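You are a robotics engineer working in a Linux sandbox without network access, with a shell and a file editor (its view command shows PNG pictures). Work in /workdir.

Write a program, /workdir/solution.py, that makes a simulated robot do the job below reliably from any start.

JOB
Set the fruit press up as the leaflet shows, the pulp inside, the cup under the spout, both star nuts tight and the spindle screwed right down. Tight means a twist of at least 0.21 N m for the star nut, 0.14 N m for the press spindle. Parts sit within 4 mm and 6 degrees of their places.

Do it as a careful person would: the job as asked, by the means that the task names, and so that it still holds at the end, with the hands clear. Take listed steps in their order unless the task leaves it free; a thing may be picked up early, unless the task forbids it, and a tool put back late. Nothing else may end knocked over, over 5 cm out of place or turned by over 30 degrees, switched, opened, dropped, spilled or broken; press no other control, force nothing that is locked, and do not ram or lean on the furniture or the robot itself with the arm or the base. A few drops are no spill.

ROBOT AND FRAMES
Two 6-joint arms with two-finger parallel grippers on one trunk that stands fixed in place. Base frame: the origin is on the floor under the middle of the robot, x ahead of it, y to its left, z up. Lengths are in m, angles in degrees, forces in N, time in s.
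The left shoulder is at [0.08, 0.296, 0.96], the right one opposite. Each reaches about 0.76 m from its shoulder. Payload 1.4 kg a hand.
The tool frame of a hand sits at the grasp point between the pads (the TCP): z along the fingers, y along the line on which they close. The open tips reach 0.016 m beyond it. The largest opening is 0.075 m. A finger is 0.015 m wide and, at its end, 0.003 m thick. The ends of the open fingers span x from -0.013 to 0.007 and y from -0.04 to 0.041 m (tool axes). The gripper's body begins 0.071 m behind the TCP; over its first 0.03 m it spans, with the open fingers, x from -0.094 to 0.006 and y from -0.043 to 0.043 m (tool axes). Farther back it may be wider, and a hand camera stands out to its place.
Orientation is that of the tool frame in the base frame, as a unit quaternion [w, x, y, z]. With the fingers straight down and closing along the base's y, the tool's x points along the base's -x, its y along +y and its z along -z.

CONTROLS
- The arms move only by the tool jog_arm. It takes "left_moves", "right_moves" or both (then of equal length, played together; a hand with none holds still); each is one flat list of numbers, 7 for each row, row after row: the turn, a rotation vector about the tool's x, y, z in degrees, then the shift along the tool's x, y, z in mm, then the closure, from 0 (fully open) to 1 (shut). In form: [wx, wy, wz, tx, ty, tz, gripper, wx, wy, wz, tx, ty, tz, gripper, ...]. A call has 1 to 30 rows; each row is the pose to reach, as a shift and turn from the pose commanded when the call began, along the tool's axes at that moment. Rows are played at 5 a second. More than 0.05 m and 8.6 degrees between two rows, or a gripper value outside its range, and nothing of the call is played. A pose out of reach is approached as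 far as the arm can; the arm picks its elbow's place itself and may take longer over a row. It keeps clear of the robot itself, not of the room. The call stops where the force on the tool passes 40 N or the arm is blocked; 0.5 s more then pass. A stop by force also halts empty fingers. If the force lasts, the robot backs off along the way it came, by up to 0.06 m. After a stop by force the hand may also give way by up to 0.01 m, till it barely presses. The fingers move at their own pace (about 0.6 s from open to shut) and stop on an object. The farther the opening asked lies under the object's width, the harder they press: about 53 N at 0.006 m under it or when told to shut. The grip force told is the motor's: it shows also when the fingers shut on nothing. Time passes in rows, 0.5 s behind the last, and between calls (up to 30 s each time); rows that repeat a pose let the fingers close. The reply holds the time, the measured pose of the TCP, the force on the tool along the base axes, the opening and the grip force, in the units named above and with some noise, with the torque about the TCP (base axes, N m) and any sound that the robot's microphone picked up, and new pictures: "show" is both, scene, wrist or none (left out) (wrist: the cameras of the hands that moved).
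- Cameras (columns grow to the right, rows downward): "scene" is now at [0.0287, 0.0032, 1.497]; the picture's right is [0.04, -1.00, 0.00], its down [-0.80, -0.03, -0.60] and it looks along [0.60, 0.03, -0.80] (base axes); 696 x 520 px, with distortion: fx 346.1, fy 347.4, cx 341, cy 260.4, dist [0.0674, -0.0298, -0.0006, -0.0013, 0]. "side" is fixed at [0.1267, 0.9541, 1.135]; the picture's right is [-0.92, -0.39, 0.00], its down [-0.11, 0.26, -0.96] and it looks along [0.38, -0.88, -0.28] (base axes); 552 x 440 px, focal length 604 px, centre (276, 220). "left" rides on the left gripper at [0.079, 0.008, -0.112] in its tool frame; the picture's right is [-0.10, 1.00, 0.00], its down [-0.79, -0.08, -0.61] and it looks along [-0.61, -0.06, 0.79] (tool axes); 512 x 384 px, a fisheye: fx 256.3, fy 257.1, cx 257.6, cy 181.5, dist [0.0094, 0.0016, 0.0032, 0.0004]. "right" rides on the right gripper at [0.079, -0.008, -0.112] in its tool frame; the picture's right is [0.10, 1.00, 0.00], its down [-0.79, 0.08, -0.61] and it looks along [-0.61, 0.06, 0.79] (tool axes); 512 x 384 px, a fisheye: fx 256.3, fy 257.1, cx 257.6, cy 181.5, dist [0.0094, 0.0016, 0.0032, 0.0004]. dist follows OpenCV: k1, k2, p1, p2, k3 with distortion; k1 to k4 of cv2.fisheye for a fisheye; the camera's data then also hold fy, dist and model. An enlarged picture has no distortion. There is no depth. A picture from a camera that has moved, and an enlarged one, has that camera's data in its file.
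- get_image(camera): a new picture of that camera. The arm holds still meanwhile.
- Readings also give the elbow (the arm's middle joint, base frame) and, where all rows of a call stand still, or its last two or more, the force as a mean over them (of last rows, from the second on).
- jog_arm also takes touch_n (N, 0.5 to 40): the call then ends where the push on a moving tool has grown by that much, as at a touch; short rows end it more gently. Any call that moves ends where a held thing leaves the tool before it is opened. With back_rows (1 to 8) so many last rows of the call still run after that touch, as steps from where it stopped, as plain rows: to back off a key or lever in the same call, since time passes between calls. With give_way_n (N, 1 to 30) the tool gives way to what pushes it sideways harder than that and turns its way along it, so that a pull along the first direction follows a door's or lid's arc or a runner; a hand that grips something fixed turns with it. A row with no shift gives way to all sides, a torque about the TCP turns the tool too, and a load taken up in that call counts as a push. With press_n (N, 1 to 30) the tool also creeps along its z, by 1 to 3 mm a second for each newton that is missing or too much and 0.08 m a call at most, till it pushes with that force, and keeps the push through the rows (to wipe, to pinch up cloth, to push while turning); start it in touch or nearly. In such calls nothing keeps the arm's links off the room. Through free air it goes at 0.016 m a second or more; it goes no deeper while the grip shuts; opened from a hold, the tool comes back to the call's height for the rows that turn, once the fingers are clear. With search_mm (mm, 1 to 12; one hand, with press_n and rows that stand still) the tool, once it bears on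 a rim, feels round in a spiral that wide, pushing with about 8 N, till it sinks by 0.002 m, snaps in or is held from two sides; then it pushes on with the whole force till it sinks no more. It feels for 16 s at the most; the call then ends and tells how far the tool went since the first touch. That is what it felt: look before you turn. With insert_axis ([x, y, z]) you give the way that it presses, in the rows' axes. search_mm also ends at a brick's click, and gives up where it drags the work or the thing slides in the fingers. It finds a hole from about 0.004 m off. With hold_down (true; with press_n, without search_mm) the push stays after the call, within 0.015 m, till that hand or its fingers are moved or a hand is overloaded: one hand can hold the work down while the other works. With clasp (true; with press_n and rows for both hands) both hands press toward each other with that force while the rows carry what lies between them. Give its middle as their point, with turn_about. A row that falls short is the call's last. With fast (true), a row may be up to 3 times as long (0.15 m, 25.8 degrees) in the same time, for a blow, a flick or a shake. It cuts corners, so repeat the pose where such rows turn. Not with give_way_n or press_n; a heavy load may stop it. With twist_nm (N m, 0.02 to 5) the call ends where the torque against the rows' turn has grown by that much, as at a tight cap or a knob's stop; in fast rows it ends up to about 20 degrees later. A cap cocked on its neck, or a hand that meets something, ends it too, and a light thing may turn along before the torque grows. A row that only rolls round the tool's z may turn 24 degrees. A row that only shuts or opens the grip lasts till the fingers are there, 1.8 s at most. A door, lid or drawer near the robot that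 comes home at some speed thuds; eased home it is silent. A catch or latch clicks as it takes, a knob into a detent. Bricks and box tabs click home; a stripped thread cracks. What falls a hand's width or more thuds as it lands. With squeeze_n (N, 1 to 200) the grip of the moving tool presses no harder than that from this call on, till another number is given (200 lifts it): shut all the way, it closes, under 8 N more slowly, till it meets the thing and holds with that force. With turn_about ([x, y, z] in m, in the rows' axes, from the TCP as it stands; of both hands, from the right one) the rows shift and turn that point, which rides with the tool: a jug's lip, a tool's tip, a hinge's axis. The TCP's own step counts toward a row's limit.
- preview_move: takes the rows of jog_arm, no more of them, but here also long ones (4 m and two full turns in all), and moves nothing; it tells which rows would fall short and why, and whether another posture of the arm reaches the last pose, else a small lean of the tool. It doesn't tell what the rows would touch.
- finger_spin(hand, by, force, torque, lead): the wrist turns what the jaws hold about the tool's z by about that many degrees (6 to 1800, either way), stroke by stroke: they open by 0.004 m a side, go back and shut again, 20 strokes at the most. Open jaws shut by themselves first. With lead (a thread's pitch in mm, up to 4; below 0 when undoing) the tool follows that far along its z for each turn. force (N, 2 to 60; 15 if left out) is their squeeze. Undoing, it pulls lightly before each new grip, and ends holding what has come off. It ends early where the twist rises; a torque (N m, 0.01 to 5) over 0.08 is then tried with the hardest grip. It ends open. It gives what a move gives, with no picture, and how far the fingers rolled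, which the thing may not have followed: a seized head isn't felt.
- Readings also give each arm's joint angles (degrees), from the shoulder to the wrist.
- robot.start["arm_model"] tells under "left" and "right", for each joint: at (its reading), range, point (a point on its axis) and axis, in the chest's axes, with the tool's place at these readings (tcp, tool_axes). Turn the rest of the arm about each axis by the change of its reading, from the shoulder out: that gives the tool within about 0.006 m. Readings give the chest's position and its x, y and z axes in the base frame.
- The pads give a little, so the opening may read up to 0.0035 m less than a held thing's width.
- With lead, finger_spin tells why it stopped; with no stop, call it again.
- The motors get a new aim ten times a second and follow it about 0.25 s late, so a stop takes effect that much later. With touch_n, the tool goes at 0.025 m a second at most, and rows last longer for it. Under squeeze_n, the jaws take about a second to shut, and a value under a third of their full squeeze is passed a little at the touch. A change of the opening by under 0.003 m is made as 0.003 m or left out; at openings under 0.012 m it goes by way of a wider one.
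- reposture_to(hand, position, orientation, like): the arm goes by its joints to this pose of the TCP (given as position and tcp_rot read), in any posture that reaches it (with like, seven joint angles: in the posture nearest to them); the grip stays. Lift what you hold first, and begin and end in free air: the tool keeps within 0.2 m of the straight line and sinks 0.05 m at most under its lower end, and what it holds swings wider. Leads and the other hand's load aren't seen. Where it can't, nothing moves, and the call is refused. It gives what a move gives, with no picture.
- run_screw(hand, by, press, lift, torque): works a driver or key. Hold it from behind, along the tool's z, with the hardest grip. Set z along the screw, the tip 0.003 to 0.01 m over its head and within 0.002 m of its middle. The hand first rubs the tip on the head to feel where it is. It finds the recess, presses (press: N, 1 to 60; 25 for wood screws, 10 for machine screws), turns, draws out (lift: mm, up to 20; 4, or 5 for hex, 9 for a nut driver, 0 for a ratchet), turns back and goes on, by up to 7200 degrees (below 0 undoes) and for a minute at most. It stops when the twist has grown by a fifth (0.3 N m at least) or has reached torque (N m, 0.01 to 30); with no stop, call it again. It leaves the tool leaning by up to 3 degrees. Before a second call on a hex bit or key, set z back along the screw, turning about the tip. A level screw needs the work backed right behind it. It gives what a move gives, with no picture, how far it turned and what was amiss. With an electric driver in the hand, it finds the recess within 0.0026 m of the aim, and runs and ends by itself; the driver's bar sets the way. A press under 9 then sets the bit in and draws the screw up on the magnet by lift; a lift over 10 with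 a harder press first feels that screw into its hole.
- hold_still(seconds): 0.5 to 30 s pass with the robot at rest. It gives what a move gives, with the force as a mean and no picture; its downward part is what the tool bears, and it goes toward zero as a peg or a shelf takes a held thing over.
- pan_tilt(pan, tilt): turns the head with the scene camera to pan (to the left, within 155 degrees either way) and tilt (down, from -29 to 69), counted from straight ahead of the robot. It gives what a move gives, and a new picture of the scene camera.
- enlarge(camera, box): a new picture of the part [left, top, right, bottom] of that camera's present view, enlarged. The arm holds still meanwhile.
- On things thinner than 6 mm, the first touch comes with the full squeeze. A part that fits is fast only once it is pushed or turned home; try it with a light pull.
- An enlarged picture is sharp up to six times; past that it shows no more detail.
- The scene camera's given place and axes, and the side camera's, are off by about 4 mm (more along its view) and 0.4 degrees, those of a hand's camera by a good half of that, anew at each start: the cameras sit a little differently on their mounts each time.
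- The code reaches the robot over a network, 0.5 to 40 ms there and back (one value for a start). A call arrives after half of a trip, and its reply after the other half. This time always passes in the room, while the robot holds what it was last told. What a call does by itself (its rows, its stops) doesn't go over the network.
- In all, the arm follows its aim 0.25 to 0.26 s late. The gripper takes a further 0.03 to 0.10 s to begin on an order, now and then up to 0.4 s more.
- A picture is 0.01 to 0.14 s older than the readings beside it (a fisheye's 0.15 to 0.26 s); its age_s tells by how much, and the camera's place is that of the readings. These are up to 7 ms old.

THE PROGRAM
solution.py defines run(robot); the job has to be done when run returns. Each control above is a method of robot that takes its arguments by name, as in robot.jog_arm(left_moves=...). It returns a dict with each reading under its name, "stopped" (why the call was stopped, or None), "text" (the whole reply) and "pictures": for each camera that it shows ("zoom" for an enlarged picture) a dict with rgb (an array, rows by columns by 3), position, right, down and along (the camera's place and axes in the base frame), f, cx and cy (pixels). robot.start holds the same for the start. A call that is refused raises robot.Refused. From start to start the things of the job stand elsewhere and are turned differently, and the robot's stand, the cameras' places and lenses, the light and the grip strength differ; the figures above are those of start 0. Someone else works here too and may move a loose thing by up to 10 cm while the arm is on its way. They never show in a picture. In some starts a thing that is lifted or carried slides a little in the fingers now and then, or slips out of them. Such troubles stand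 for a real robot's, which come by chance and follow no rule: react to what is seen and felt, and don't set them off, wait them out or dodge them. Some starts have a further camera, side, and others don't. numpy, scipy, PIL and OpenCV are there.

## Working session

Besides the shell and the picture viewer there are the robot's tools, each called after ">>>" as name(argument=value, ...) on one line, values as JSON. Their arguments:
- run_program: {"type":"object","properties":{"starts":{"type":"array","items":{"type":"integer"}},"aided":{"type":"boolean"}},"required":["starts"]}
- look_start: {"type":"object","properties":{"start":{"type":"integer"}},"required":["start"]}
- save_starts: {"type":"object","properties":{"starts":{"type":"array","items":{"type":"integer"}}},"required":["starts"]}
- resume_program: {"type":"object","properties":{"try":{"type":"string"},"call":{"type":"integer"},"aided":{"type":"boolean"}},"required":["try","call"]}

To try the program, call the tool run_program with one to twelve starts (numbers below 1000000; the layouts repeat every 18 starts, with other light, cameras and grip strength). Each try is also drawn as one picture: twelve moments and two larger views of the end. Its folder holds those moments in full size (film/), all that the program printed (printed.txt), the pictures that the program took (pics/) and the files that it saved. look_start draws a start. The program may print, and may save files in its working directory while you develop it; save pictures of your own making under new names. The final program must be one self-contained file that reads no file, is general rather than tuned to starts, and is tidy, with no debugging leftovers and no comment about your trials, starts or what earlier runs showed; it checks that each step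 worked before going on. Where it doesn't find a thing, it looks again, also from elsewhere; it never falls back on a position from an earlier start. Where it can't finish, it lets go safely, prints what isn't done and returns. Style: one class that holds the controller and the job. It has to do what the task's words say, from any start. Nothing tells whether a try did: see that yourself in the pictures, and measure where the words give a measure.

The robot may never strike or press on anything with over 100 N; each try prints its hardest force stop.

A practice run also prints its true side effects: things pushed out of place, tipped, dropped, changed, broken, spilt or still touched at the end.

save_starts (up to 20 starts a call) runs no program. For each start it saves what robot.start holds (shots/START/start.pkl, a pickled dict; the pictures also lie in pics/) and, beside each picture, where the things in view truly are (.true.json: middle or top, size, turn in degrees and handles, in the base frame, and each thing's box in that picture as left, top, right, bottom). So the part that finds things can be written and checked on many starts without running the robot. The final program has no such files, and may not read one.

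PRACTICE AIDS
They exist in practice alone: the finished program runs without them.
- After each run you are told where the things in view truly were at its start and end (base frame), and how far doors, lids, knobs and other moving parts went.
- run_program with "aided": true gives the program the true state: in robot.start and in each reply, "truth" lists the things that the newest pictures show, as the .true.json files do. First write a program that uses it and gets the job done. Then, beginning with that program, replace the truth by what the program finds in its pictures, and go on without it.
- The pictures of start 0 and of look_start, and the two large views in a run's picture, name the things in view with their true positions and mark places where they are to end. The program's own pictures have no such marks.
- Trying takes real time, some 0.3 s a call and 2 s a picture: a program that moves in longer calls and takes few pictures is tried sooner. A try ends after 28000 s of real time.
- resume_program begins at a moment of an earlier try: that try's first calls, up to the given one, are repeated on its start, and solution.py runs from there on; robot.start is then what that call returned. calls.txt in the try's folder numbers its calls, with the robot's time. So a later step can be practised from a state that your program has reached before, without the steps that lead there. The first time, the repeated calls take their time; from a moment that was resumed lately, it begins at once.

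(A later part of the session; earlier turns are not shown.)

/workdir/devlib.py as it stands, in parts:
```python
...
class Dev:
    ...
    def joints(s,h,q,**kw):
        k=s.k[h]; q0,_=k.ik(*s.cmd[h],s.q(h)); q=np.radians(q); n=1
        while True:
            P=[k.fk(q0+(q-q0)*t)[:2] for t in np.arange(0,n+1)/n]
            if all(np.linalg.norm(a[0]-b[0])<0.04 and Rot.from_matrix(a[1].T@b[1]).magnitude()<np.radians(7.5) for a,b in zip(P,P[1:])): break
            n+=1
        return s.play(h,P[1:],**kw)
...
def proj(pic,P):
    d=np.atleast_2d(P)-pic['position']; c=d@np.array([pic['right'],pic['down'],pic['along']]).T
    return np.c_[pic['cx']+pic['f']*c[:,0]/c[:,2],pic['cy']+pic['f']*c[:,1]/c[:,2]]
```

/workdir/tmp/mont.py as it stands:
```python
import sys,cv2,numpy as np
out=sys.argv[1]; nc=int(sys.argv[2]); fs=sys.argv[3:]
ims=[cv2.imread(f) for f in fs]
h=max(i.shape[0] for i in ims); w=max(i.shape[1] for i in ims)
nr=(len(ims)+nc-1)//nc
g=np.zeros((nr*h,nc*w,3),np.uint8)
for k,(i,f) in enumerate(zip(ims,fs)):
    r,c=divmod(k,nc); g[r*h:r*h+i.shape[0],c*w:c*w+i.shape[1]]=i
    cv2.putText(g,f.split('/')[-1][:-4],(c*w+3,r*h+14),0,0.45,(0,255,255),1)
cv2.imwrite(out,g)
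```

View /workdir/tmp/m.png

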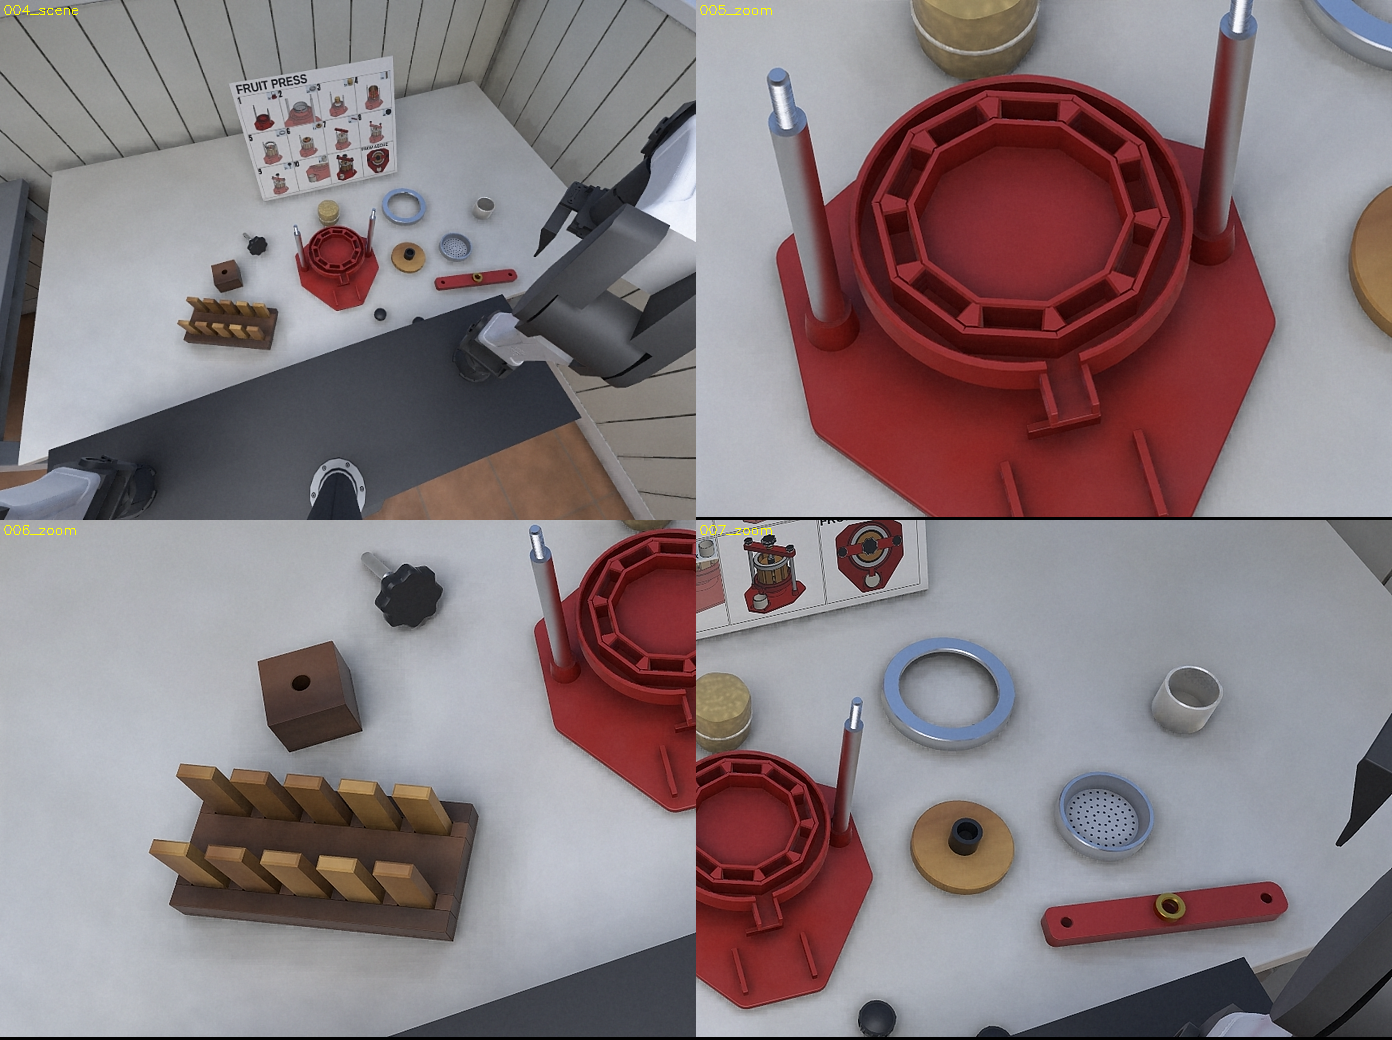

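```bash
cd /workdir; cat > solution.py <<'E'
import sys; sys.path.insert(0,'/workdir')
from devlib import *
def box(pic,P,w):
    u=proj(pic,P)[0]; h=w*0.745
    return [int(u[0]-w/2),int(u[1]-h/2),int(u[0]+w/2),int(u[1]+h/2)]
def run(robot):
    d=Dev(robot)
    b=np.array([t for t in robot.start['truth'] if t['name']=='press base'][0]['centre'])
    d.joints('left',[-60,-15,110,80,90,0])
    d.joints('right',[-60,-15,110,80,90,0])
    r = robot.get_image(camera='scene'); pic=r['pictures']['scene']
    k=pic['f']/320
    for P,w in ((b+[-0.02,0,-0.04],140*k),(b+[0,0.27,-0.09],210*k),(b+[0.02,-0.29,-0.09],230*k)):
        robot.enlarge(camera='scene', box=box(pic,P,w))
    sd=robot.start['pictures']['side']
    try: robot.enlarge(camera='side', box=box(sd,b,190))
    except robot.Refused as e: print(e)
E
```

```text
(no output)
```

>>> run_program(starts=[0,3,4,5,6,7,8,9], aided=true)

```text
start 0: the program ran to its end; ended at 7 s after 7 calls; force stops 0; side effects: none; picture: runs/005_start0/film.png
truly, at the start (base frame, m): press base middle [0.566, 0.052, 0.838], turned 90.0 degrees; oak stave middle [0.458, 0.413, 0.791], turned -107.0 degrees; oak stave middle [0.447, 0.378, 0.791], turned -107.0 degrees; oak stave middle [0.436, 0.344, 0.791], turned -107.0 degrees; oak stave middle [0.426, 0.31, 0.791], turned -107.0 degrees; oak stave middle [0.415, 0.275, 0.791], turned -107.0 degrees; oak stave middle [0.507, 0.397, 0.791], turned -107.0 degrees; oak stave middle [0.497, 0.363, 0.791], turned -107.0 degrees; oak stave middle [0.486, 0.329, 0.791], turned -107.0 degrees; oak stave middle [0.475, 0.294, 0.791], turned -107.0 degrees; oak stave middle [0.464, 0.26, 0.791], turned -107.0 degrees; strainer dish middle [0.505, -0.325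, 0.749], turned 101.0 degrees; apple pulp parcel middle [0.682, 0.289, 0.767], turned -139.0 degrees; top hoop middle [0.636, -0.141, 0.748], turned -93.0 degrees; pressing plate middle [0.498, -0.188, 0.757], turned 93.0 degrees; cross beam middle [0.406, -0.149, 0.752], turned -92.0 degrees
truly, at the end (base frame, m): press base middle [0.566, 0.052, 0.838], turned 90.0 degrees; oak stave middle [0.458, 0.413, 0.791], turned -107.0 degrees; oak stave middle [0.447, 0.378, 0.791], turned -107.0 degrees; oak stave middle [0.436, 0.344, 0.791], turned -107.0 degrees; oak stave middle [0.426, 0.31, 0.791], turned -107.0 degrees; oak stave middle [0.415, 0.275, 0.791], turned -107.0 degrees; oak stave middle [0.507, 0.397, 0.791], turned -107.0 degrees; oak stave middle [0.497, 0.363, 0.791], turned -107.0 degrees; oak stave middle [0.486, 0.329, 0.791], turned -107.0 degrees; oak stave middle [0.475, 0.294, 0.791], turned -107.0 degrees; oak stave middle [0.464, 0.26, 0.791], turned -107.0 degrees; strainer dish middle [0.505, -0.325, 0.749], turned 101.0 degrees; apple pulp parcel middle [0.682, 0.289, 0.767], turned -139.0 degrees; top hoop middle [0.636, -0.141, 0.748], turned -93.0 degrees; pressing plate middle [0.498, -0.188, 0.757], turned 93.0 degrees; cross beam middle [0.406, -0.149, 0.752], turned -92.0 degrees

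start 3: the program ran to its end; ended at 6 s after 7 calls; force stops 0; side effects: none; picture: runs/005_start3/film.png
truly, at the start (base frame, m): press base middle [0.434, -0.06, 0.838], turned -89.0 degrees; oak stave middle [0.378, 0.284, 0.791], turned -94.0 degrees; oak stave middle [0.376, 0.248, 0.791], turned -94.0 degrees; oak stave middle [0.374, 0.212, 0.791], turned -94.0 degrees; oak stave middle [0.371, 0.176, 0.791], turned -94.0 degrees; oak stave middle [0.369, 0.141, 0.791], turned -94.0 degrees; oak stave middle [0.43, 0.281, 0.791], turned -94.0 degrees; oak stave middle [0.428, 0.245, 0.791], turned -94.0 degrees; oak stave middle [0.425, 0.209, 0.791], turned -94.0 degrees; oak stave middle [0.423, 0.173, 0.791], turned -94.0 degrees; oak stave middle [0.421, 0.137, 0.791], turned -94.0 degrees; strainer dish middle [0.387, -0.375, 0.749], turned -80.0 degrees; apple pulp parcel middle [0.509, 0.153, 0.767], turned -86.0 degrees; top hoop middle [0.557, -0.263, 0.748], turned -93.0 degrees; pressing plate middle [0.389, -0.265, 0.757], turned -91.0 degrees; cross beam middle [0.287, -0.329, 0.752], turned -80.0 degrees
truly, at the end (base frame, m): press base middle [0.434, -0.06, 0.838], turned -89.0 degrees; oak stave middle [0.378, 0.284, 0.791], turned -94.0 degrees; oak stave middle [0.376, 0.248, 0.791], turned -94.0 degrees; oak stave middle [0.374, 0.212, 0.791], turned -94.0 degrees; oak stave middle [0.371, 0.176, 0.791], turned -94.0 degrees; oak stave middle [0.369, 0.141, 0.791], turned -94.0 degrees; oak stave middle [0.43, 0.281, 0.791], turned -94.0 degrees; oak stave middle [0.428, 0.245, 0.791], turned -94.0 degrees; oak stave middle [0.425, 0.209, 0.791], turned -94.0 degrees; oak stave middle [0.423,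 0.173, 0.791], turned -94.0 degrees; oak stave middle [0.421, 0.137, 0.791], turned -94.0 degrees; strainer dish middle [0.387, -0.375, 0.749], turned -80.0 degrees; apple pulp parcel middle [0.509, 0.153, 0.767], turned -86.0 degrees; top hoop middle [0.557, -0.263, 0.748], turned -93.0 degrees; pressing plate middle [0.389, -0.265, 0.757], turned -91.0 degrees; cross beam middle [0.287, -0.329, 0.752], turned -80.0 degrees

start 4: the program ran to its end; ended at 7 s after 7 calls; force stops 0; side effects: none; picture: runs/005_start4/film.png
truly, at the start (base frame, m): press base middle [0.378, 0.113, 0.838], turned -91.0 degrees; oak stave middle [0.314, 0.413, 0.791], turned -97.0 degrees; oak stave middle [0.309, 0.377, 0.791], turned -97.0 degrees; oak stave middle [0.305, 0.341, 0.791], turned -97.0 degrees; oak stave middle [0.301, 0.306, 0.791], turned -97.0 degrees; oak stave middle [0.296, 0.27, 0.791], turned -97.0 degrees; oak stave middle [0.365, 0.406, 0.791], turned -97.0 degrees; oak stave middle [0.361, 0.371, 0.791], turned -97.0 degrees; oak stave middle [0.357, 0.335, 0.791], turned -97.0 degrees; oak stave middle [0.352, 0.299, 0.791], turned -97.0 degrees; oak stave middle [0.348, 0.264, 0.791], turned -97.0 degrees; strainer dish middle [0.33, -0.325, 0.749], turned -179.0 degrees; apple pulp parcel middle [0.552, 0.138, 0.767], turned -56.0 degrees; top hoop middle [0.522, -0.142, 0.748], turned -75.0 degrees; pressing plate middle [0.35, -0.091, 0.757], turned -106.0 degrees; cross beam middle [0.235, -0.151, 0.752], turned -91.0 degrees
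truly, at the end (base frame, m): press base middle [0.378, 0.113, 0.838], turned -91.0 degrees; oak stave middle [0.314, 0.413, 0.791], turned -97.0 degrees; oak stave middle [0.309, 0.377, 0.791], turned -97.0 degrees; oak stave middle [0.305, 0.341, 0.791], turned -97.0 degrees; oak stave middle [0.301, 0.306, 0.791], turned -97.0 degrees; oak stave middle [0.296, 0.27, 0.791], turned -97.0 degrees; oak stave middle [0.365, 0.406, 0.791], turned -97.0 degrees; oak stave middle [0.361, 0.371, 0.791], turned -97.0 degrees; oak stave middle [0.357, 0.335, 0.791], turned -97.0 degrees; oak stave middle [0.352, 0.299, 0.791], turned -97.0 degrees; oak stave middle [0.348, 0.264, 0.791], turned -97.0 degrees; strainer dish middle [0.33, -0.325, 0.749], turned -179.0 degrees; apple pulp parcel middle [0.552, 0.138, 0.767], turned -56.0 degrees; top hoop middle [0.522, -0.142, 0.748], turned -75.0 degrees; pressing plate middle [0.35, -0.091, 0.757], turned -106.0 degrees; cross beam middle [0.235, -0.151, 0.752], turned -91.0 degrees

start 5: the program ran to its end; ended at 5 s after 7 calls; force stops 0; side effects: none; picture: runs/005_start5/film.png
truly, at the start (base frame, m): press base middle [0.419, -0.101, 0.838], turned -90.0 degrees; oak stave middle [0.331, 0.21, 0.791], turned -89.0 degrees; oak stave middle [0.332, 0.174, 0.791], turned -89.0 degrees; oak stave middle [0.333, 0.138, 0.791], turned -89.0 degrees; oak stave middle [0.333, 0.102, 0.791], turned -89.0 degrees; oak stave middle [0.334, 0.066, 0.791], turned -89.0 degrees; oak stave middle [0.383, 0.211, 0.791], turned -89.0 degrees; oak stave middle [0.384, 0.175, 0.791], turned -89.0 degrees; oak stave middle [0.385, 0.139, 0.791], turned -89.0 degrees; oak stave middle [0.385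, 0.103, 0.791], turned -89.0 degrees; oak stave middle [0.386, 0.067, 0.791], turned -89.0 degrees; strainer dish middle [0.416, -0.397, 0.749], turned 171.0 degrees; apple pulp parcel middle [0.536, 0.064, 0.767], turned 50.0 degrees; top hoop middle [0.554, -0.293, 0.748], turned -93.0 degrees; pressing plate middle [0.415, -0.277, 0.757], turned -100.0 degrees; cross beam middle [0.273, -0.313, 0.752], turned -88.0 degrees
truly, at the end (base frame, m): press base middle [0.419, -0.101, 0.838], turned -90.0 degrees; oak stave middle [0.331, 0.21, 0.791], turned -89.0 degrees; oak stave middle [0.332, 0.174, 0.791], turned -89.0 degrees; oak stave middle [0.333, 0.138, 0.791], turned -89.0 degrees; oak stave middle [0.333, 0.102, 0.791], turned -89.0 degrees; oak stave middle [0.334, 0.066, 0.791], turned -89.0 degrees; oak stave middle [0.383, 0.211, 0.791], turned -89.0 degrees; oak stave middle [0.384, 0.175, 0.791], turned -89.0 degrees; oak stave middle [0.385, 0.139, 0.791], turned -89.0 degrees; oak stave middle [0.385, 0.103, 0.791], turned -89.0 degrees; oak stave middle [0.386, 0.067, 0.791], turned -89.0 degrees; strainer dish middle [0.416, -0.397, 0.749], turned 171.0 degrees; apple pulp parcel middle [0.536, 0.064, 0.767], turned 50.0 degrees; top hoop middle [0.554, -0.293, 0.748], turned -93.0 degrees; pressing plate middle [0.415, -0.277, 0.757], turned -100.0 degrees; cross beam middle [0.273, -0.313, 0.752], turned -88.0 degrees

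start 6: the program ran to its end; ended at 6 s after 7 calls; force stops 0; side effects: none; picture: runs/005_start6/film.png
truly, at the start (base frame, m): press base middle [0.407, -0.053, 0.838], turned -89.0 degrees; oak stave middle [0.344, 0.295, 0.791], turned -112.0 degrees; oak stave middle [0.331, 0.262, 0.791], turned -112.0 degrees; oak stave middle [0.317, 0.228, 0.791], turned -112.0 degrees; oak stave middle [0.304, 0.195, 0.791], turned -112.0 degrees; oak stave middle [0.291, 0.161, 0.791], turned -112.0 degrees; oak stave middle [0.392, 0.276, 0.791], turned -112.0 degrees; oak stave middle [0.379, 0.242, 0.791], turned -112.0 degrees; oak stave middle [0.366, 0.209, 0.791], turned -112.0 degrees; oak stave middle [0.352, 0.175, 0.791], turned -112.0 degrees; oak stave middle [0.339, 0.142, 0.791], turned -112.0 degrees; strainer dish middle [0.478, -0.457, 0.749], turned 103.0 degrees; apple pulp parcel middle [0.482, 0.151, 0.767], turned 96.0 degrees; top hoop middle [0.536, -0.25, 0.748], turned -90.0 degrees; pressing plate middle [0.409, -0.249, 0.757], turned -86.0 degrees; cross beam middle [0.289, -0.349, 0.752], turned -96.0 degrees
truly, at the end (base frame, m): press base middle [0.407, -0.053, 0.838], turned -89.0 degrees; oak stave middle [0.344, 0.295, 0.791], turned -112.0 degrees; oak stave middle [0.331, 0.262, 0.791], turned -112.0 degrees; oak stave middle [0.317, 0.228, 0.791], turned -112.0 degrees; oak stave middle [0.304, 0.195, 0.791], turned -112.0 degrees; oak stave middle [0.291, 0.161, 0.791], turned -112.0 degrees; oak stave middle [0.392, 0.276, 0.791], turned -112.0 degrees; oak stave middle [0.379, 0.242, 0.791], turned -112.0 degrees; oak stave middle [0.366, 0.209, 0.791], turned -112.0 degrees; oak stave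 middle [0.352, 0.175, 0.791], turned -112.0 degrees; oak stave middle [0.339, 0.142, 0.791], turned -112.0 degrees; strainer dish middle [0.478, -0.457, 0.749], turned 103.0 degrees; apple pulp parcel middle [0.482, 0.151, 0.767], turned 96.0 degrees; top hoop middle [0.536, -0.25, 0.748], turned -90.0 degrees; pressing plate middle [0.409, -0.249, 0.757], turned -86.0 degrees; cross beam middle [0.289, -0.349, 0.752], turned -96.0 degrees

start 7: the program ran to its end; ended at 6 s after 7 calls; force stops 0; side effects: none; picture: runs/005_start7/film.png
truly, at the start (base frame, m): press base middle [0.48, -0.101, 0.838], turned -89.0 degrees; oak stave middle [0.361, 0.206, 0.791], turned -77.0 degrees; oak stave middle [0.369, 0.171, 0.791], turned -77.0 degrees; oak stave middle [0.377, 0.136, 0.791], turned -77.0 degrees; oak stave middle [0.386, 0.101, 0.791], turned -77.0 degrees; oak stave middle [0.394, 0.066, 0.791], turned -77.0 degrees; oak stave middle [0.412, 0.218, 0.791], turned -77.0 degrees; oak stave middle [0.42, 0.183, 0.791], turned -77.0 degrees; oak stave middle [0.428, 0.148, 0.791], turned -77.0 degrees; oak stave middle [0.436, 0.113, 0.791], turned -77.0 degrees; oak stave middle [0.444, 0.078, 0.791], turned -77.0 degrees; strainer dish middle [0.509, -0.432, 0.749], turned -82.0 degrees; apple pulp parcel middle [0.565, 0.283, 0.767], turned 102.0 degrees; top hoop middle [0.593, -0.3, 0.748], turned -84.0 degrees; pressing plate middle [0.441, -0.283, 0.757], turned 84.0 degrees; cross beam middle [0.35, -0.34, 0.752], turned -91.0 degrees
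truly, at the end (base frame, m): press base middle [0.48, -0.101, 0.838], turned -89.0 degrees; oak stave middle [0.361, 0.206, 0.791], turned -77.0 degrees; oak stave middle [0.369, 0.171, 0.791], turned -77.0 degrees; oak stave middle [0.377, 0.136, 0.791], turned -77.0 degrees; oak stave middle [0.386, 0.101, 0.791], turned -77.0 degrees; oak stave middle [0.394, 0.066, 0.791], turned -77.0 degrees; oak stave middle [0.412, 0.218, 0.791], turned -77.0 degrees; oak stave middle [0.42, 0.183, 0.791], turned -77.0 degrees; oak stave middle [0.428, 0.148, 0.791], turned -77.0 degrees; oak stave middle [0.436, 0.113, 0.791], turned -77.0 degrees; oak stave middle [0.444, 0.078, 0.791], turned -77.0 degrees; strainer dish middle [0.509, -0.432, 0.749], turned -82.0 degrees; apple pulp parcel middle [0.565, 0.283, 0.767], turned 102.0 degrees; top hoop middle [0.593, -0.3, 0.748], turned -84.0 degrees; pressing plate middle [0.441, -0.283, 0.757], turned 84.0 degrees; cross beam middle [0.35, -0.34, 0.752], turned -91.0 degrees

start 8: the program ran to its end; ended at 7 s after 7 calls; force stops 0; side effects: none; picture: runs/005_start8/film.png
truly, at the start (base frame, m): press base middle [0.437, 0.013, 0.838], turned -89.0 degrees; oak stave middle [0.332, 0.353, 0.791], turned -95.0 degrees; oak stave middle [0.329, 0.317, 0.791], turned -95.0 degrees; oak stave middle [0.326, 0.281, 0.791], turned -95.0 degrees; oak stave middle [0.323, 0.245, 0.791], turned -95.0 degrees; oak stave middle [0.32, 0.21, 0.791], turned -95.0 degrees; oak stave middle [0.384, 0.349, 0.791], turned -95.0 degrees; oak stave middle [0.381, 0.313, 0.791], turned -95.0 degrees; oak stave middle [0.378, 0.277, 0.791], turned -95.0 degrees; oak stave middle [0.375, 0.241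, 0.791], turned -95.0 degrees; oak stave middle [0.372, 0.205, 0.791], turned -95.0 degrees; strainer dish middle [0.43, -0.37, 0.749], turned 176.0 degrees; apple pulp parcel middle [0.616, 0.097, 0.767], turned -79.0 degrees; top hoop middle [0.554, -0.206, 0.748], turned -86.0 degrees; pressing plate middle [0.409, -0.186, 0.757], turned -98.0 degrees; cross beam middle [0.314, -0.262, 0.752], turned -86.0 degrees
truly, at the end (base frame, m): press base middle [0.437, 0.013, 0.838], turned -89.0 degrees; oak stave middle [0.332, 0.353, 0.791], turned -95.0 degrees; oak stave middle [0.329, 0.317, 0.791], turned -95.0 degrees; oak stave middle [0.326, 0.281, 0.791], turned -95.0 degrees; oak stave middle [0.323, 0.245, 0.791], turned -95.0 degrees; oak stave middle [0.32, 0.21, 0.791], turned -95.0 degrees; oak stave middle [0.384, 0.349, 0.791], turned -95.0 degrees; oak stave middle [0.381, 0.313, 0.791], turned -95.0 degrees; oak stave middle [0.378, 0.277, 0.791], turned -95.0 degrees; oak stave middle [0.375, 0.241, 0.791], turned -95.0 degrees; oak stave middle [0.372, 0.205, 0.791], turned -95.0 degrees; strainer dish middle [0.43, -0.37, 0.749], turned 176.0 degrees; apple pulp parcel middle [0.616, 0.097, 0.767], turned -79.0 degrees; top hoop middle [0.554, -0.206, 0.748], turned -86.0 degrees; pressing plate middle [0.409, -0.186, 0.757], turned -98.0 degrees; cross beam middle [0.314, -0.262, 0.752], turned -86.0 degrees

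start 9: the program ran to its end; ended at 7 s after 7 calls; force stops 0; side effects: none; picture: runs/005_start9/film.png
truly, at the start (base frame, m): press base middle [0.446, 0.067, 0.838], turned -91.0 degrees; oak stave middle [0.345, 0.407, 0.791], turned -83.0 degrees; oak stave middle [0.349, 0.372, 0.791], turned -83.0 degrees; oak stave middle [0.353, 0.336, 0.791], turned -83.0 degrees; oak stave middle [0.357, 0.3, 0.791], turned -83.0 degrees; oak stave middle [0.361, 0.264, 0.791], turned -83.0 degrees; oak stave middle [0.397, 0.413, 0.791], turned -83.0 degrees; oak stave middle [0.401, 0.378, 0.791], turned -83.0 degrees; oak stave middle [0.405, 0.342, 0.791], turned -83.0 degrees; oak stave middle [0.409, 0.306, 0.791], turned -83.0 degrees; oak stave middle [0.413, 0.27, 0.791], turned -83.0 degrees; strainer dish middle [0.428, -0.34, 0.749], turned 43.0 degrees; apple pulp parcel middle [0.272, 0.304, 0.767], turned 5.0 degrees; top hoop middle [0.589, -0.151, 0.748], turned 163.0 degrees; pressing plate middle [0.425, -0.15, 0.757], turned -104.0 degrees; cross beam middle [0.306, -0.233, 0.752], turned -92.0 degrees
truly, at the end (base frame, m): press base middle [0.446, 0.067, 0.838], turned -91.0 degrees; oak stave middle [0.345, 0.407, 0.791], turned -83.0 degrees; oak stave middle [0.349, 0.372, 0.791], turned -83.0 degrees; oak stave middle [0.353, 0.336, 0.791], turned -83.0 degrees; oak stave middle [0.357, 0.3, 0.791], turned -83.0 degrees; oak stave middle [0.361, 0.264, 0.791], turned -83.0 degrees; oak stave middle [0.397, 0.413, 0.791], turned -83.0 degrees; oak stave middle [0.401, 0.378, 0.791], turned -83.0 degrees; oak stave middle [0.405, 0.342, 0.791], turned -83.0 degrees; oak stave middle [0.409, 0.306,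 0.791], turned -83.0 degrees; oak stave middle [0.413, 0.27, 0.791], turned -83.0 degrees; strainer dish middle [0.428, -0.34, 0.749], turned 43.0 degrees; apple pulp parcel middle [0.272, 0.304, 0.767], turned 5.0 degrees; top hoop middle [0.589, -0.151, 0.748], turned 163.0 degrees; pressing plate middle [0.425, -0.15, 0.757], turned -104.0 degrees; cross beam middle [0.306, -0.233, 0.752], turned -92.0 degrees
```

>>> run_program(starts=[10,11,12,14,15,16,17], aided=true)

```text
start 10: the program ran to its end; ended at 6 s after 7 calls; force stops 0; side effects: none; picture: runs/006_start10/film.png
truly, at the start (base frame, m): press base middle [0.45, -0.051, 0.838], turned -98.0 degrees; oak stave middle [0.276, 0.262, 0.791], turned -90.0 degrees; oak stave middle [0.276, 0.226, 0.791], turned -90.0 degrees; oak stave middle [0.277, 0.19, 0.791], turned -90.0 degrees; oak stave middle [0.277, 0.154, 0.791], turned -90.0 degrees; oak stave middle [0.277, 0.118, 0.791], turned -90.0 degrees; oak stave middle [0.328, 0.263, 0.791], turned -90.0 degrees; oak stave middle [0.328, 0.227, 0.791], turned -90.0 degrees; oak stave middle [0.329, 0.191, 0.791], turned -90.0 degrees; oak stave middle [0.329, 0.155, 0.791], turned -90.0 degrees; oak stave middle [0.329, 0.119, 0.791], turned -90.0 degrees; strainer dish middle [0.328, -0.385, 0.749], turned -95.0 degrees; apple pulp parcel middle [0.524, 0.145, 0.767], turned -157.0 degrees; top hoop middle [0.493, -0.278, 0.748], turned -101.0 degrees; pressing plate middle [0.328, -0.241, 0.757], turned 88.0 degrees; cross beam middle [0.244, -0.3, 0.752], turned -87.0 degrees
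truly, at the end (base frame, m): press base middle [0.45, -0.051, 0.838], turned -98.0 degrees; oak stave middle [0.276, 0.262, 0.791], turned -90.0 degrees; oak stave middle [0.276, 0.226, 0.791], turned -90.0 degrees; oak stave middle [0.277, 0.19, 0.791], turned -90.0 degrees; oak stave middle [0.277, 0.154, 0.791], turned -90.0 degrees; oak stave middle [0.277, 0.118, 0.791], turned -90.0 degrees; oak stave middle [0.328, 0.263, 0.791], turned -90.0 degrees; oak stave middle [0.328, 0.227, 0.791], turned -90.0 degrees; oak stave middle [0.329, 0.191, 0.791], turned -90.0 degrees; oak stave middle [0.329, 0.155, 0.791], turned -90.0 degrees; oak stave middle [0.329, 0.119, 0.791], turned -90.0 degrees; strainer dish middle [0.328, -0.385, 0.749], turned -95.0 degrees; apple pulp parcel middle [0.524, 0.145, 0.767], turned -157.0 degrees; top hoop middle [0.493, -0.278, 0.748], turned -101.0 degrees; pressing plate middle [0.328, -0.241, 0.757], turned 88.0 degrees; cross beam middle [0.244, -0.3, 0.752], turned -87.0 degrees

start 11: the program ran to its end; ended at 5 s after 7 calls; force stops 0; side effects: none; picture: runs/006_start11/film.png
truly, at the start (base frame, m): press base middle [0.429, -0.152, 0.838], turned -90.0 degrees; oak stave middle [0.322, 0.18, 0.791], turned -90.0 degrees; oak stave middle [0.322, 0.144, 0.791], turned -90.0 degrees; oak stave middle [0.321, 0.108, 0.791], turned -90.0 degrees; oak stave middle [0.321, 0.072, 0.791], turned -90.0 degrees; oak stave middle [0.321, 0.036, 0.791], turned -90.0 degrees; oak stave middle [0.374, 0.18, 0.791], turned -90.0 degrees; oak stave middle [0.374, 0.144, 0.791], turned -90.0 degrees; oak stave middle [0.373, 0.108, 0.791], turned -90.0 degrees; oak stave middle [0.373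, 0.072, 0.791], turned -90.0 degrees; oak stave middle [0.373, 0.036, 0.791], turned -90.0 degrees; strainer dish middle [0.45, -0.499, 0.749], turned 37.0 degrees; apple pulp parcel middle [0.5, 0.049, 0.767], turned -10.0 degrees; top hoop middle [0.535, -0.35, 0.748], turned -90.0 degrees; pressing plate middle [0.397, -0.339, 0.757], turned -93.0 degrees; cross beam middle [0.294, -0.431, 0.752], turned 104.0 degrees
truly, at the end (base frame, m): press base middle [0.429, -0.152, 0.838], turned -90.0 degrees; oak stave middle [0.322, 0.18, 0.791], turned -90.0 degrees; oak stave middle [0.322, 0.144, 0.791], turned -90.0 degrees; oak stave middle [0.321, 0.108, 0.791], turned -90.0 degrees; oak stave middle [0.321, 0.072, 0.791], turned -90.0 degrees; oak stave middle [0.321, 0.036, 0.791], turned -90.0 degrees; oak stave middle [0.374, 0.18, 0.791], turned -90.0 degrees; oak stave middle [0.374, 0.144, 0.791], turned -90.0 degrees; oak stave middle [0.373, 0.108, 0.791], turned -90.0 degrees; oak stave middle [0.373, 0.072, 0.791], turned -90.0 degrees; oak stave middle [0.373, 0.036, 0.791], turned -90.0 degrees; strainer dish middle [0.45, -0.499, 0.749], turned 37.0 degrees; apple pulp parcel middle [0.5, 0.049, 0.767], turned -10.0 degrees; top hoop middle [0.535, -0.35, 0.748], turned -90.0 degrees; pressing plate middle [0.397, -0.339, 0.757], turned -93.0 degrees; cross beam middle [0.294, -0.431, 0.752], turned 104.0 degrees

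start 12: the program ran to its end; ended at 7 s after 7 calls; force stops 0; side effects: none; picture: runs/006_start12/film.png
truly, at the start (base frame, m): press base middle [0.428, 0.038, 0.838], turned -89.0 degrees; oak stave middle [0.306, 0.35, 0.791], turned -87.0 degrees; oak stave middle [0.307, 0.314, 0.791], turned -87.0 degrees; oak stave middle [0.309, 0.278, 0.791], turned -87.0 degrees; oak stave middle [0.311, 0.242, 0.791], turned -87.0 degrees; oak stave middle [0.313, 0.206, 0.791], turned -87.0 degrees; oak stave middle [0.358, 0.353, 0.791], turned -87.0 degrees; oak stave middle [0.359, 0.317, 0.791], turned -87.0 degrees; oak stave middle [0.361, 0.281, 0.791], turned -87.0 degrees; oak stave middle [0.363, 0.245, 0.791], turned -87.0 degrees; oak stave middle [0.364, 0.209, 0.791], turned -87.0 degrees; strainer dish middle [0.357, -0.321, 0.749], turned 106.0 degrees; apple pulp parcel middle [0.458, 0.226, 0.767], turned -105.0 degrees; top hoop middle [0.501, -0.152, 0.748], turned -96.0 degrees; pressing plate middle [0.345, -0.155, 0.757], turned -96.0 degrees; cross beam middle [0.23, -0.214, 0.752], turned 87.0 degrees
truly, at the end (base frame, m): press base middle [0.428, 0.038, 0.838], turned -89.0 degrees; oak stave middle [0.306, 0.35, 0.791], turned -87.0 degrees; oak stave middle [0.307, 0.314, 0.791], turned -87.0 degrees; oak stave middle [0.309, 0.278, 0.791], turned -87.0 degrees; oak stave middle [0.311, 0.242, 0.791], turned -87.0 degrees; oak stave middle [0.313, 0.206, 0.791], turned -87.0 degrees; oak stave middle [0.358, 0.353, 0.791], turned -87.0 degrees; oak stave middle [0.359, 0.317, 0.791], turned -87.0 degrees; oak stave middle [0.361, 0.281, 0.791], turned -87.0 degrees; oak stave middle [0.363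, 0.245, 0.791], turned -87.0 degrees; oak stave middle [0.364, 0.209, 0.791], turned -87.0 degrees; strainer dish middle [0.357, -0.321, 0.749], turned 106.0 degrees; apple pulp parcel middle [0.458, 0.226, 0.767], turned -105.0 degrees; top hoop middle [0.501, -0.152, 0.748], turned -96.0 degrees; pressing plate middle [0.345, -0.155, 0.757], turned -96.0 degrees; cross beam middle [0.23, -0.214, 0.752], turned 87.0 degrees

start 14: the program ran to its end; ended at 6 s after 7 calls; force stops 0; side effects: none; picture: runs/006_start14/film.png
truly, at the start (base frame, m): press base middle [0.475, -0.1, 0.838], turned -90.0 degrees; oak stave middle [0.373, 0.202, 0.791], turned -91.0 degrees; oak stave middle [0.373, 0.166, 0.791], turned -91.0 degrees; oak stave middle [0.372, 0.13, 0.791], turned -91.0 degrees; oak stave middle [0.372, 0.094, 0.791], turned -91.0 degrees; oak stave middle [0.371, 0.058, 0.791], turned -91.0 degrees; oak stave middle [0.425, 0.201, 0.791], turned -91.0 degrees; oak stave middle [0.425, 0.165, 0.791], turned -91.0 degrees; oak stave middle [0.424, 0.129, 0.791], turned -91.0 degrees; oak stave middle [0.424, 0.093, 0.791], turned -91.0 degrees; oak stave middle [0.423, 0.057, 0.791], turned -91.0 degrees; strainer dish middle [0.445, -0.526, 0.749], turned 53.0 degrees; apple pulp parcel middle [0.403, 0.298, 0.767], turned -124.0 degrees; top hoop middle [0.582, -0.296, 0.748], turned -86.0 degrees; pressing plate middle [0.434, -0.314, 0.757], turned -82.0 degrees; cross beam middle [0.336, -0.339, 0.752], turned -89.0 degrees
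truly, at the end (base frame, m): press base middle [0.475, -0.1, 0.838], turned -90.0 degrees; oak stave middle [0.373, 0.202, 0.791], turned -91.0 degrees; oak stave middle [0.373, 0.166, 0.791], turned -91.0 degrees; oak stave middle [0.372, 0.13, 0.791], turned -91.0 degrees; oak stave middle [0.372, 0.094, 0.791], turned -91.0 degrees; oak stave middle [0.371, 0.058, 0.791], turned -91.0 degrees; oak stave middle [0.425, 0.201, 0.791], turned -91.0 degrees; oak stave middle [0.425, 0.165, 0.791], turned -91.0 degrees; oak stave middle [0.424, 0.129, 0.791], turned -91.0 degrees; oak stave middle [0.424, 0.093, 0.791], turned -91.0 degrees; oak stave middle [0.423, 0.057, 0.791], turned -91.0 degrees; strainer dish middle [0.445, -0.526, 0.749], turned 53.0 degrees; apple pulp parcel middle [0.403, 0.298, 0.767], turned -124.0 degrees; top hoop middle [0.582, -0.296, 0.748], turned -86.0 degrees; pressing plate middle [0.434, -0.314, 0.757], turned -82.0 degrees; cross beam middle [0.336, -0.339, 0.752], turned -89.0 degrees

start 15: the program ran to its end; ended at 6 s after 7 calls; force stops 0; side effects: none; picture: runs/006_start15/film.png
truly, at the start (base frame, m): press base middle [0.604, 0.007, 0.838], turned -96.0 degrees; oak stave middle [0.434, 0.307, 0.791], turned -90.0 degrees; oak stave middle [0.434, 0.271, 0.791], turned -90.0 degrees; oak stave middle [0.434, 0.235, 0.791], turned -90.0 degrees; oak stave middle [0.434, 0.199, 0.791], turned -90.0 degrees; oak stave middle [0.434, 0.163, 0.791], turned -90.0 degrees; oak stave middle [0.486, 0.307, 0.791], turned -90.0 degrees; oak stave middle [0.486, 0.271, 0.791], turned -90.0 degrees; oak stave middle [0.486, 0.235, 0.791], turned -90.0 degrees; oak stave middle [0.486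, 0.199, 0.791], turned -90.0 degrees; oak stave middle [0.486, 0.163, 0.791], turned -90.0 degrees; strainer dish middle [0.499, -0.404, 0.749], turned -45.0 degrees; apple pulp parcel middle [0.48, 0.463, 0.767], turned 47.0 degrees; top hoop middle [0.646, -0.191, 0.748], turned -89.0 degrees; pressing plate middle [0.516, -0.25, 0.757], turned -95.0 degrees; cross beam middle [0.386, -0.311, 0.752], turned 79.0 degrees
truly, at the end (base frame, m): press base middle [0.604, 0.007, 0.838], turned -96.0 degrees; oak stave middle [0.434, 0.307, 0.791], turned -90.0 degrees; oak stave middle [0.434, 0.271, 0.791], turned -90.0 degrees; oak stave middle [0.434, 0.235, 0.791], turned -90.0 degrees; oak stave middle [0.434, 0.199, 0.791], turned -90.0 degrees; oak stave middle [0.434, 0.163, 0.791], turned -90.0 degrees; oak stave middle [0.486, 0.307, 0.791], turned -90.0 degrees; oak stave middle [0.486, 0.271, 0.791], turned -90.0 degrees; oak stave middle [0.486, 0.235, 0.791], turned -90.0 degrees; oak stave middle [0.486, 0.199, 0.791], turned -90.0 degrees; oak stave middle [0.486, 0.163, 0.791], turned -90.0 degrees; strainer dish middle [0.499, -0.404, 0.749], turned -45.0 degrees; apple pulp parcel middle [0.48, 0.463, 0.767], turned 47.0 degrees; top hoop middle [0.646, -0.191, 0.748], turned -89.0 degrees; pressing plate middle [0.516, -0.25, 0.757], turned -95.0 degrees; cross beam middle [0.386, -0.311, 0.752], turned 79.0 degrees

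start 16: the program ran to its end; ended at 6 s after 7 calls; force stops 0; side effects: none; picture: runs/006_start16/film.png
truly, at the start (base frame, m): press base middle [0.517, -0.084, 0.838], turned -89.0 degrees; oak stave middle [0.334, 0.232, 0.791], turned -68.0 degrees; oak stave middle [0.347, 0.199, 0.791], turned -68.0 degrees; oak stave middle [0.361, 0.166, 0.791], turned -68.0 degrees; oak stave middle [0.375, 0.132, 0.791], turned -68.0 degrees; oak stave middle [0.388, 0.099, 0.791], turned -68.0 degrees; oak stave middle [0.382, 0.252, 0.791], turned -68.0 degrees; oak stave middle [0.396, 0.219, 0.791], turned -68.0 degrees; oak stave middle [0.409, 0.185, 0.791], turned -68.0 degrees; oak stave middle [0.423, 0.152, 0.791], turned -68.0 degrees; oak stave middle [0.436, 0.119, 0.791], turned -68.0 degrees; strainer dish middle [0.659, -0.494, 0.749], turned -5.0 degrees; apple pulp parcel middle [0.536, 0.096, 0.767], turned 163.0 degrees; top hoop middle [0.604, -0.309, 0.748], turned -101.0 degrees; pressing plate middle [0.459, -0.281, 0.757], turned 8.0 degrees; cross beam middle [0.315, -0.422, 0.752], turned 85.0 degrees
truly, at the end (base frame, m): press base middle [0.517, -0.084, 0.838], turned -89.0 degrees; oak stave middle [0.334, 0.232, 0.791], turned -68.0 degrees; oak stave middle [0.347, 0.199, 0.791], turned -68.0 degrees; oak stave middle [0.361, 0.166, 0.791], turned -68.0 degrees; oak stave middle [0.375, 0.132, 0.791], turned -68.0 degrees; oak stave middle [0.388, 0.099, 0.791], turned -68.0 degrees; oak stave middle [0.382, 0.252, 0.791], turned -68.0 degrees; oak stave middle [0.396, 0.219, 0.791], turned -68.0 degrees; oak stave middle [0.409, 0.185, 0.791], turned -68.0 degrees; oak stave middle [0.423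, 0.152, 0.791], turned -68.0 degrees; oak stave middle [0.436, 0.119, 0.791], turned -68.0 degrees; strainer dish middle [0.659, -0.494, 0.749], turned -5.0 degrees; apple pulp parcel middle [0.536, 0.096, 0.767], turned 163.0 degrees; top hoop middle [0.604, -0.309, 0.748], turned -101.0 degrees; pressing plate middle [0.459, -0.281, 0.757], turned 8.0 degrees; cross beam middle [0.315, -0.422, 0.752], turned 85.0 degrees

start 17: the program ran to its end; ended at 6 s after 7 calls; force stops 0; side effects: none; picture: runs/006_start17/film.png
truly, at the start (base frame, m): press base middle [0.436, -0.061, 0.838], turned -94.0 degrees; oak stave middle [0.353, 0.257, 0.791], turned -114.0 degrees; oak stave middle [0.338, 0.224, 0.791], turned -114.0 degrees; oak stave middle [0.323, 0.191, 0.791], turned -114.0 degrees; oak stave middle [0.308, 0.158, 0.791], turned -114.0 degrees; oak stave middle [0.293, 0.125, 0.791], turned -114.0 degrees; oak stave middle [0.4, 0.235, 0.791], turned -114.0 degrees; oak stave middle [0.385, 0.202, 0.791], turned -114.0 degrees; oak stave middle [0.37, 0.17, 0.791], turned -114.0 degrees; oak stave middle [0.355, 0.137, 0.791], turned -114.0 degrees; oak stave middle [0.341, 0.104, 0.791], turned -114.0 degrees; strainer dish middle [0.413, -0.423, 0.749], turned 78.0 degrees; apple pulp parcel middle [0.602, 0.292, 0.767], turned -160.0 degrees; top hoop middle [0.538, -0.267, 0.748], turned -93.0 degrees; pressing plate middle [0.393, -0.24, 0.757], turned -84.0 degrees; cross beam middle [0.303, -0.358, 0.752], turned -96.0 degrees
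truly, at the end (base frame, m): press base middle [0.436, -0.061, 0.838], turned -94.0 degrees; oak stave middle [0.353, 0.257, 0.791], turned -114.0 degrees; oak stave middle [0.338, 0.224, 0.791], turned -114.0 degrees; oak stave middle [0.323, 0.191, 0.791], turned -114.0 degrees; oak stave middle [0.308, 0.158, 0.791], turned -114.0 degrees; oak stave middle [0.293, 0.125, 0.791], turned -114.0 degrees; oak stave middle [0.4, 0.235, 0.791], turned -114.0 degrees; oak stave middle [0.385, 0.202, 0.791], turned -114.0 degrees; oak stave middle [0.37, 0.17, 0.791], turned -114.0 degrees; oak stave middle [0.355, 0.137, 0.791], turned -114.0 degrees; oak stave middle [0.341, 0.104, 0.791], turned -114.0 degrees; strainer dish middle [0.413, -0.423, 0.749], turned 78.0 degrees; apple pulp parcel middle [0.602, 0.292, 0.767], turned -160.0 degrees; top hoop middle [0.538, -0.267, 0.748], turned -93.0 degrees; pressing plate middle [0.393, -0.24, 0.757], turned -84.0 degrees; cross beam middle [0.303, -0.358, 0.752], turned -96.0 degrees
```

```bash
cd /workdir; mkdir -p survey; for d in runs/004_start* runs/005_start* runs/006_start*; do s=${d##*start}; ln -sfn ../$d/pics survey/$s; done; ls survey/4/*.png | xargs -n1 basename | tr '\n' ' '; python3 tmp/mont.py tmp/m.png 3 $(for s in 0 4 9 12 15 11; do ls survey/$s/*zoom.png | tail -1; done)
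```

```text
000_left.png 000_right.png 000_scene.png 000_side.png 004_scene.png 005_zoom.png 006_zoom.png 007_zoom.png 008_zoom.png 
```

View /workdir/tmp/m.png

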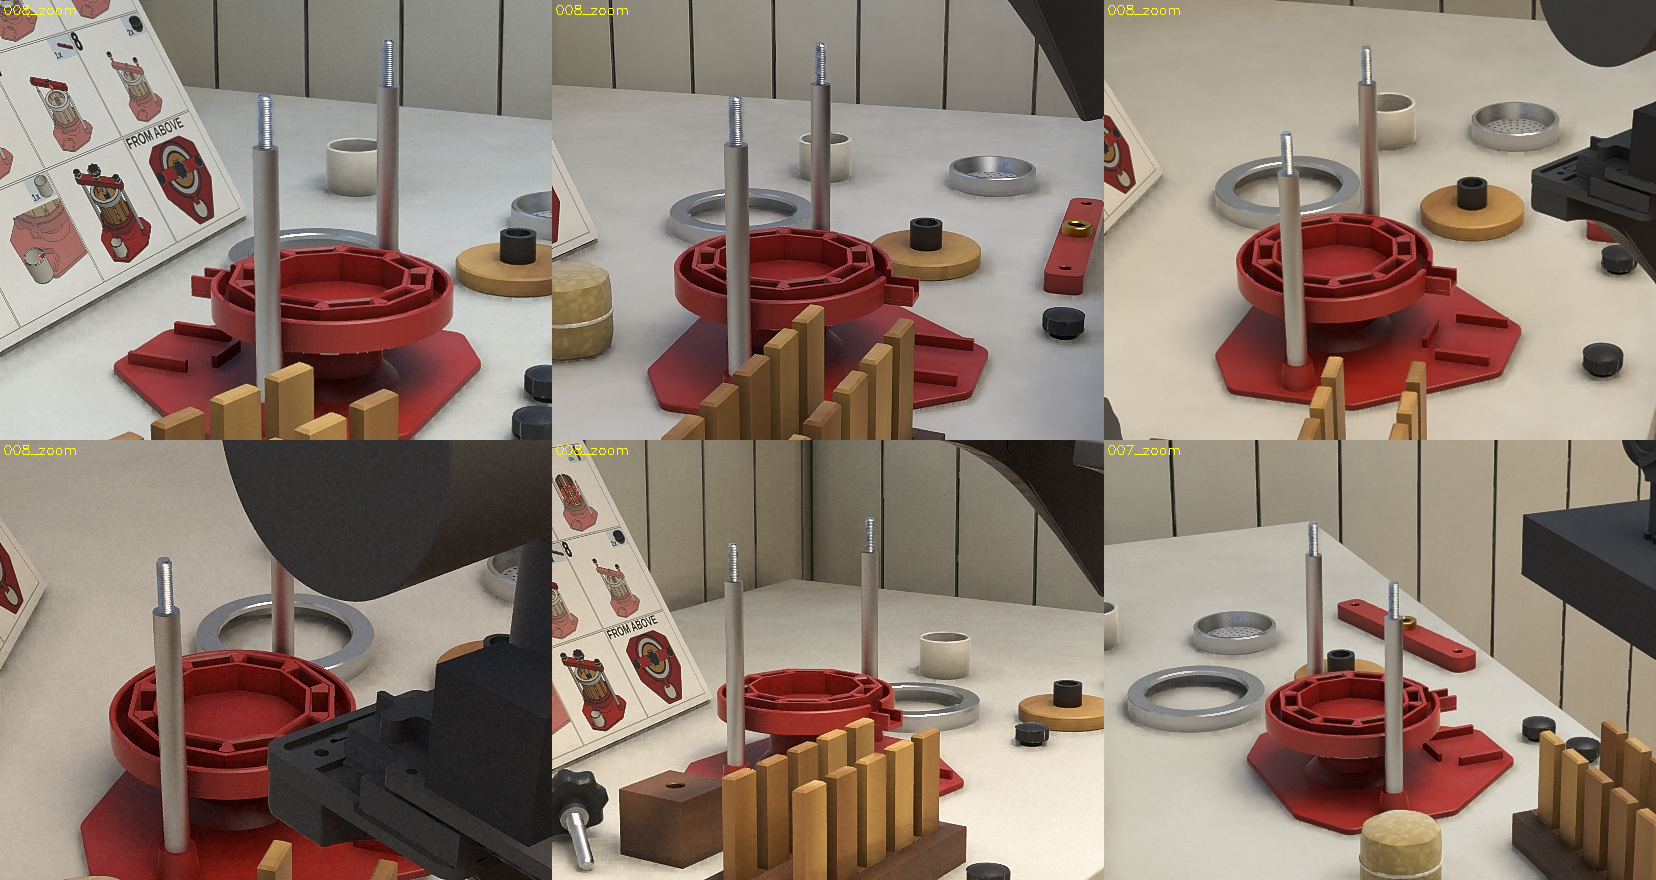

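```bash
cd /workdir
cat > tmp/cam.py <<'E'
import numpy as np, cv2, json
def load(f):
    p=json.load(open(f[:-4]+'.json')); p={k:(np.array(v) if isinstance(v,list) else v) for k,v in p.items()}
    p['rgb']=cv2.imread(f)[:,:,::-1].copy(); return p
def axes(p): return np.array([p['right'],p['down'],p['along']])
def ray(p,u,v):
    K=np.array([[p['f'],0,p['cx']],[0,p.get('fy',p['f']),p['cy']],[0,0,1.]]); x=np.array([[[u,v]]],float)
    if p.get('model')=='fisheye': n=cv2.fisheye.undistortPoints(x,K,p['dist'])[0,0]
    else: n=cv2.undistortPoints(x,K,p.get('dist'))[0,0]
    return np.r_[n,1]@axes(p)
def onz(p,u,v,z):
    d=ray(p,u,v); return p['position']+d*(z-p['position'][2])/d[2]
def tri(obs):
    A=np.zeros((3,3));b=np.zeros(3)
    for p,u,v in obs:
        d=ray(p,u,v); d/=np.linalg.norm(d); M=np.eye(3)-np.outer(d,d); A+=M; b+=M@p['position']
    return np.linalg.solve(A,b)
E
python3 tmp/mont.py tmp/m.png 2 survey/4/004_scene.png survey/4/006_zoom.png
```

```text
(no output)
```

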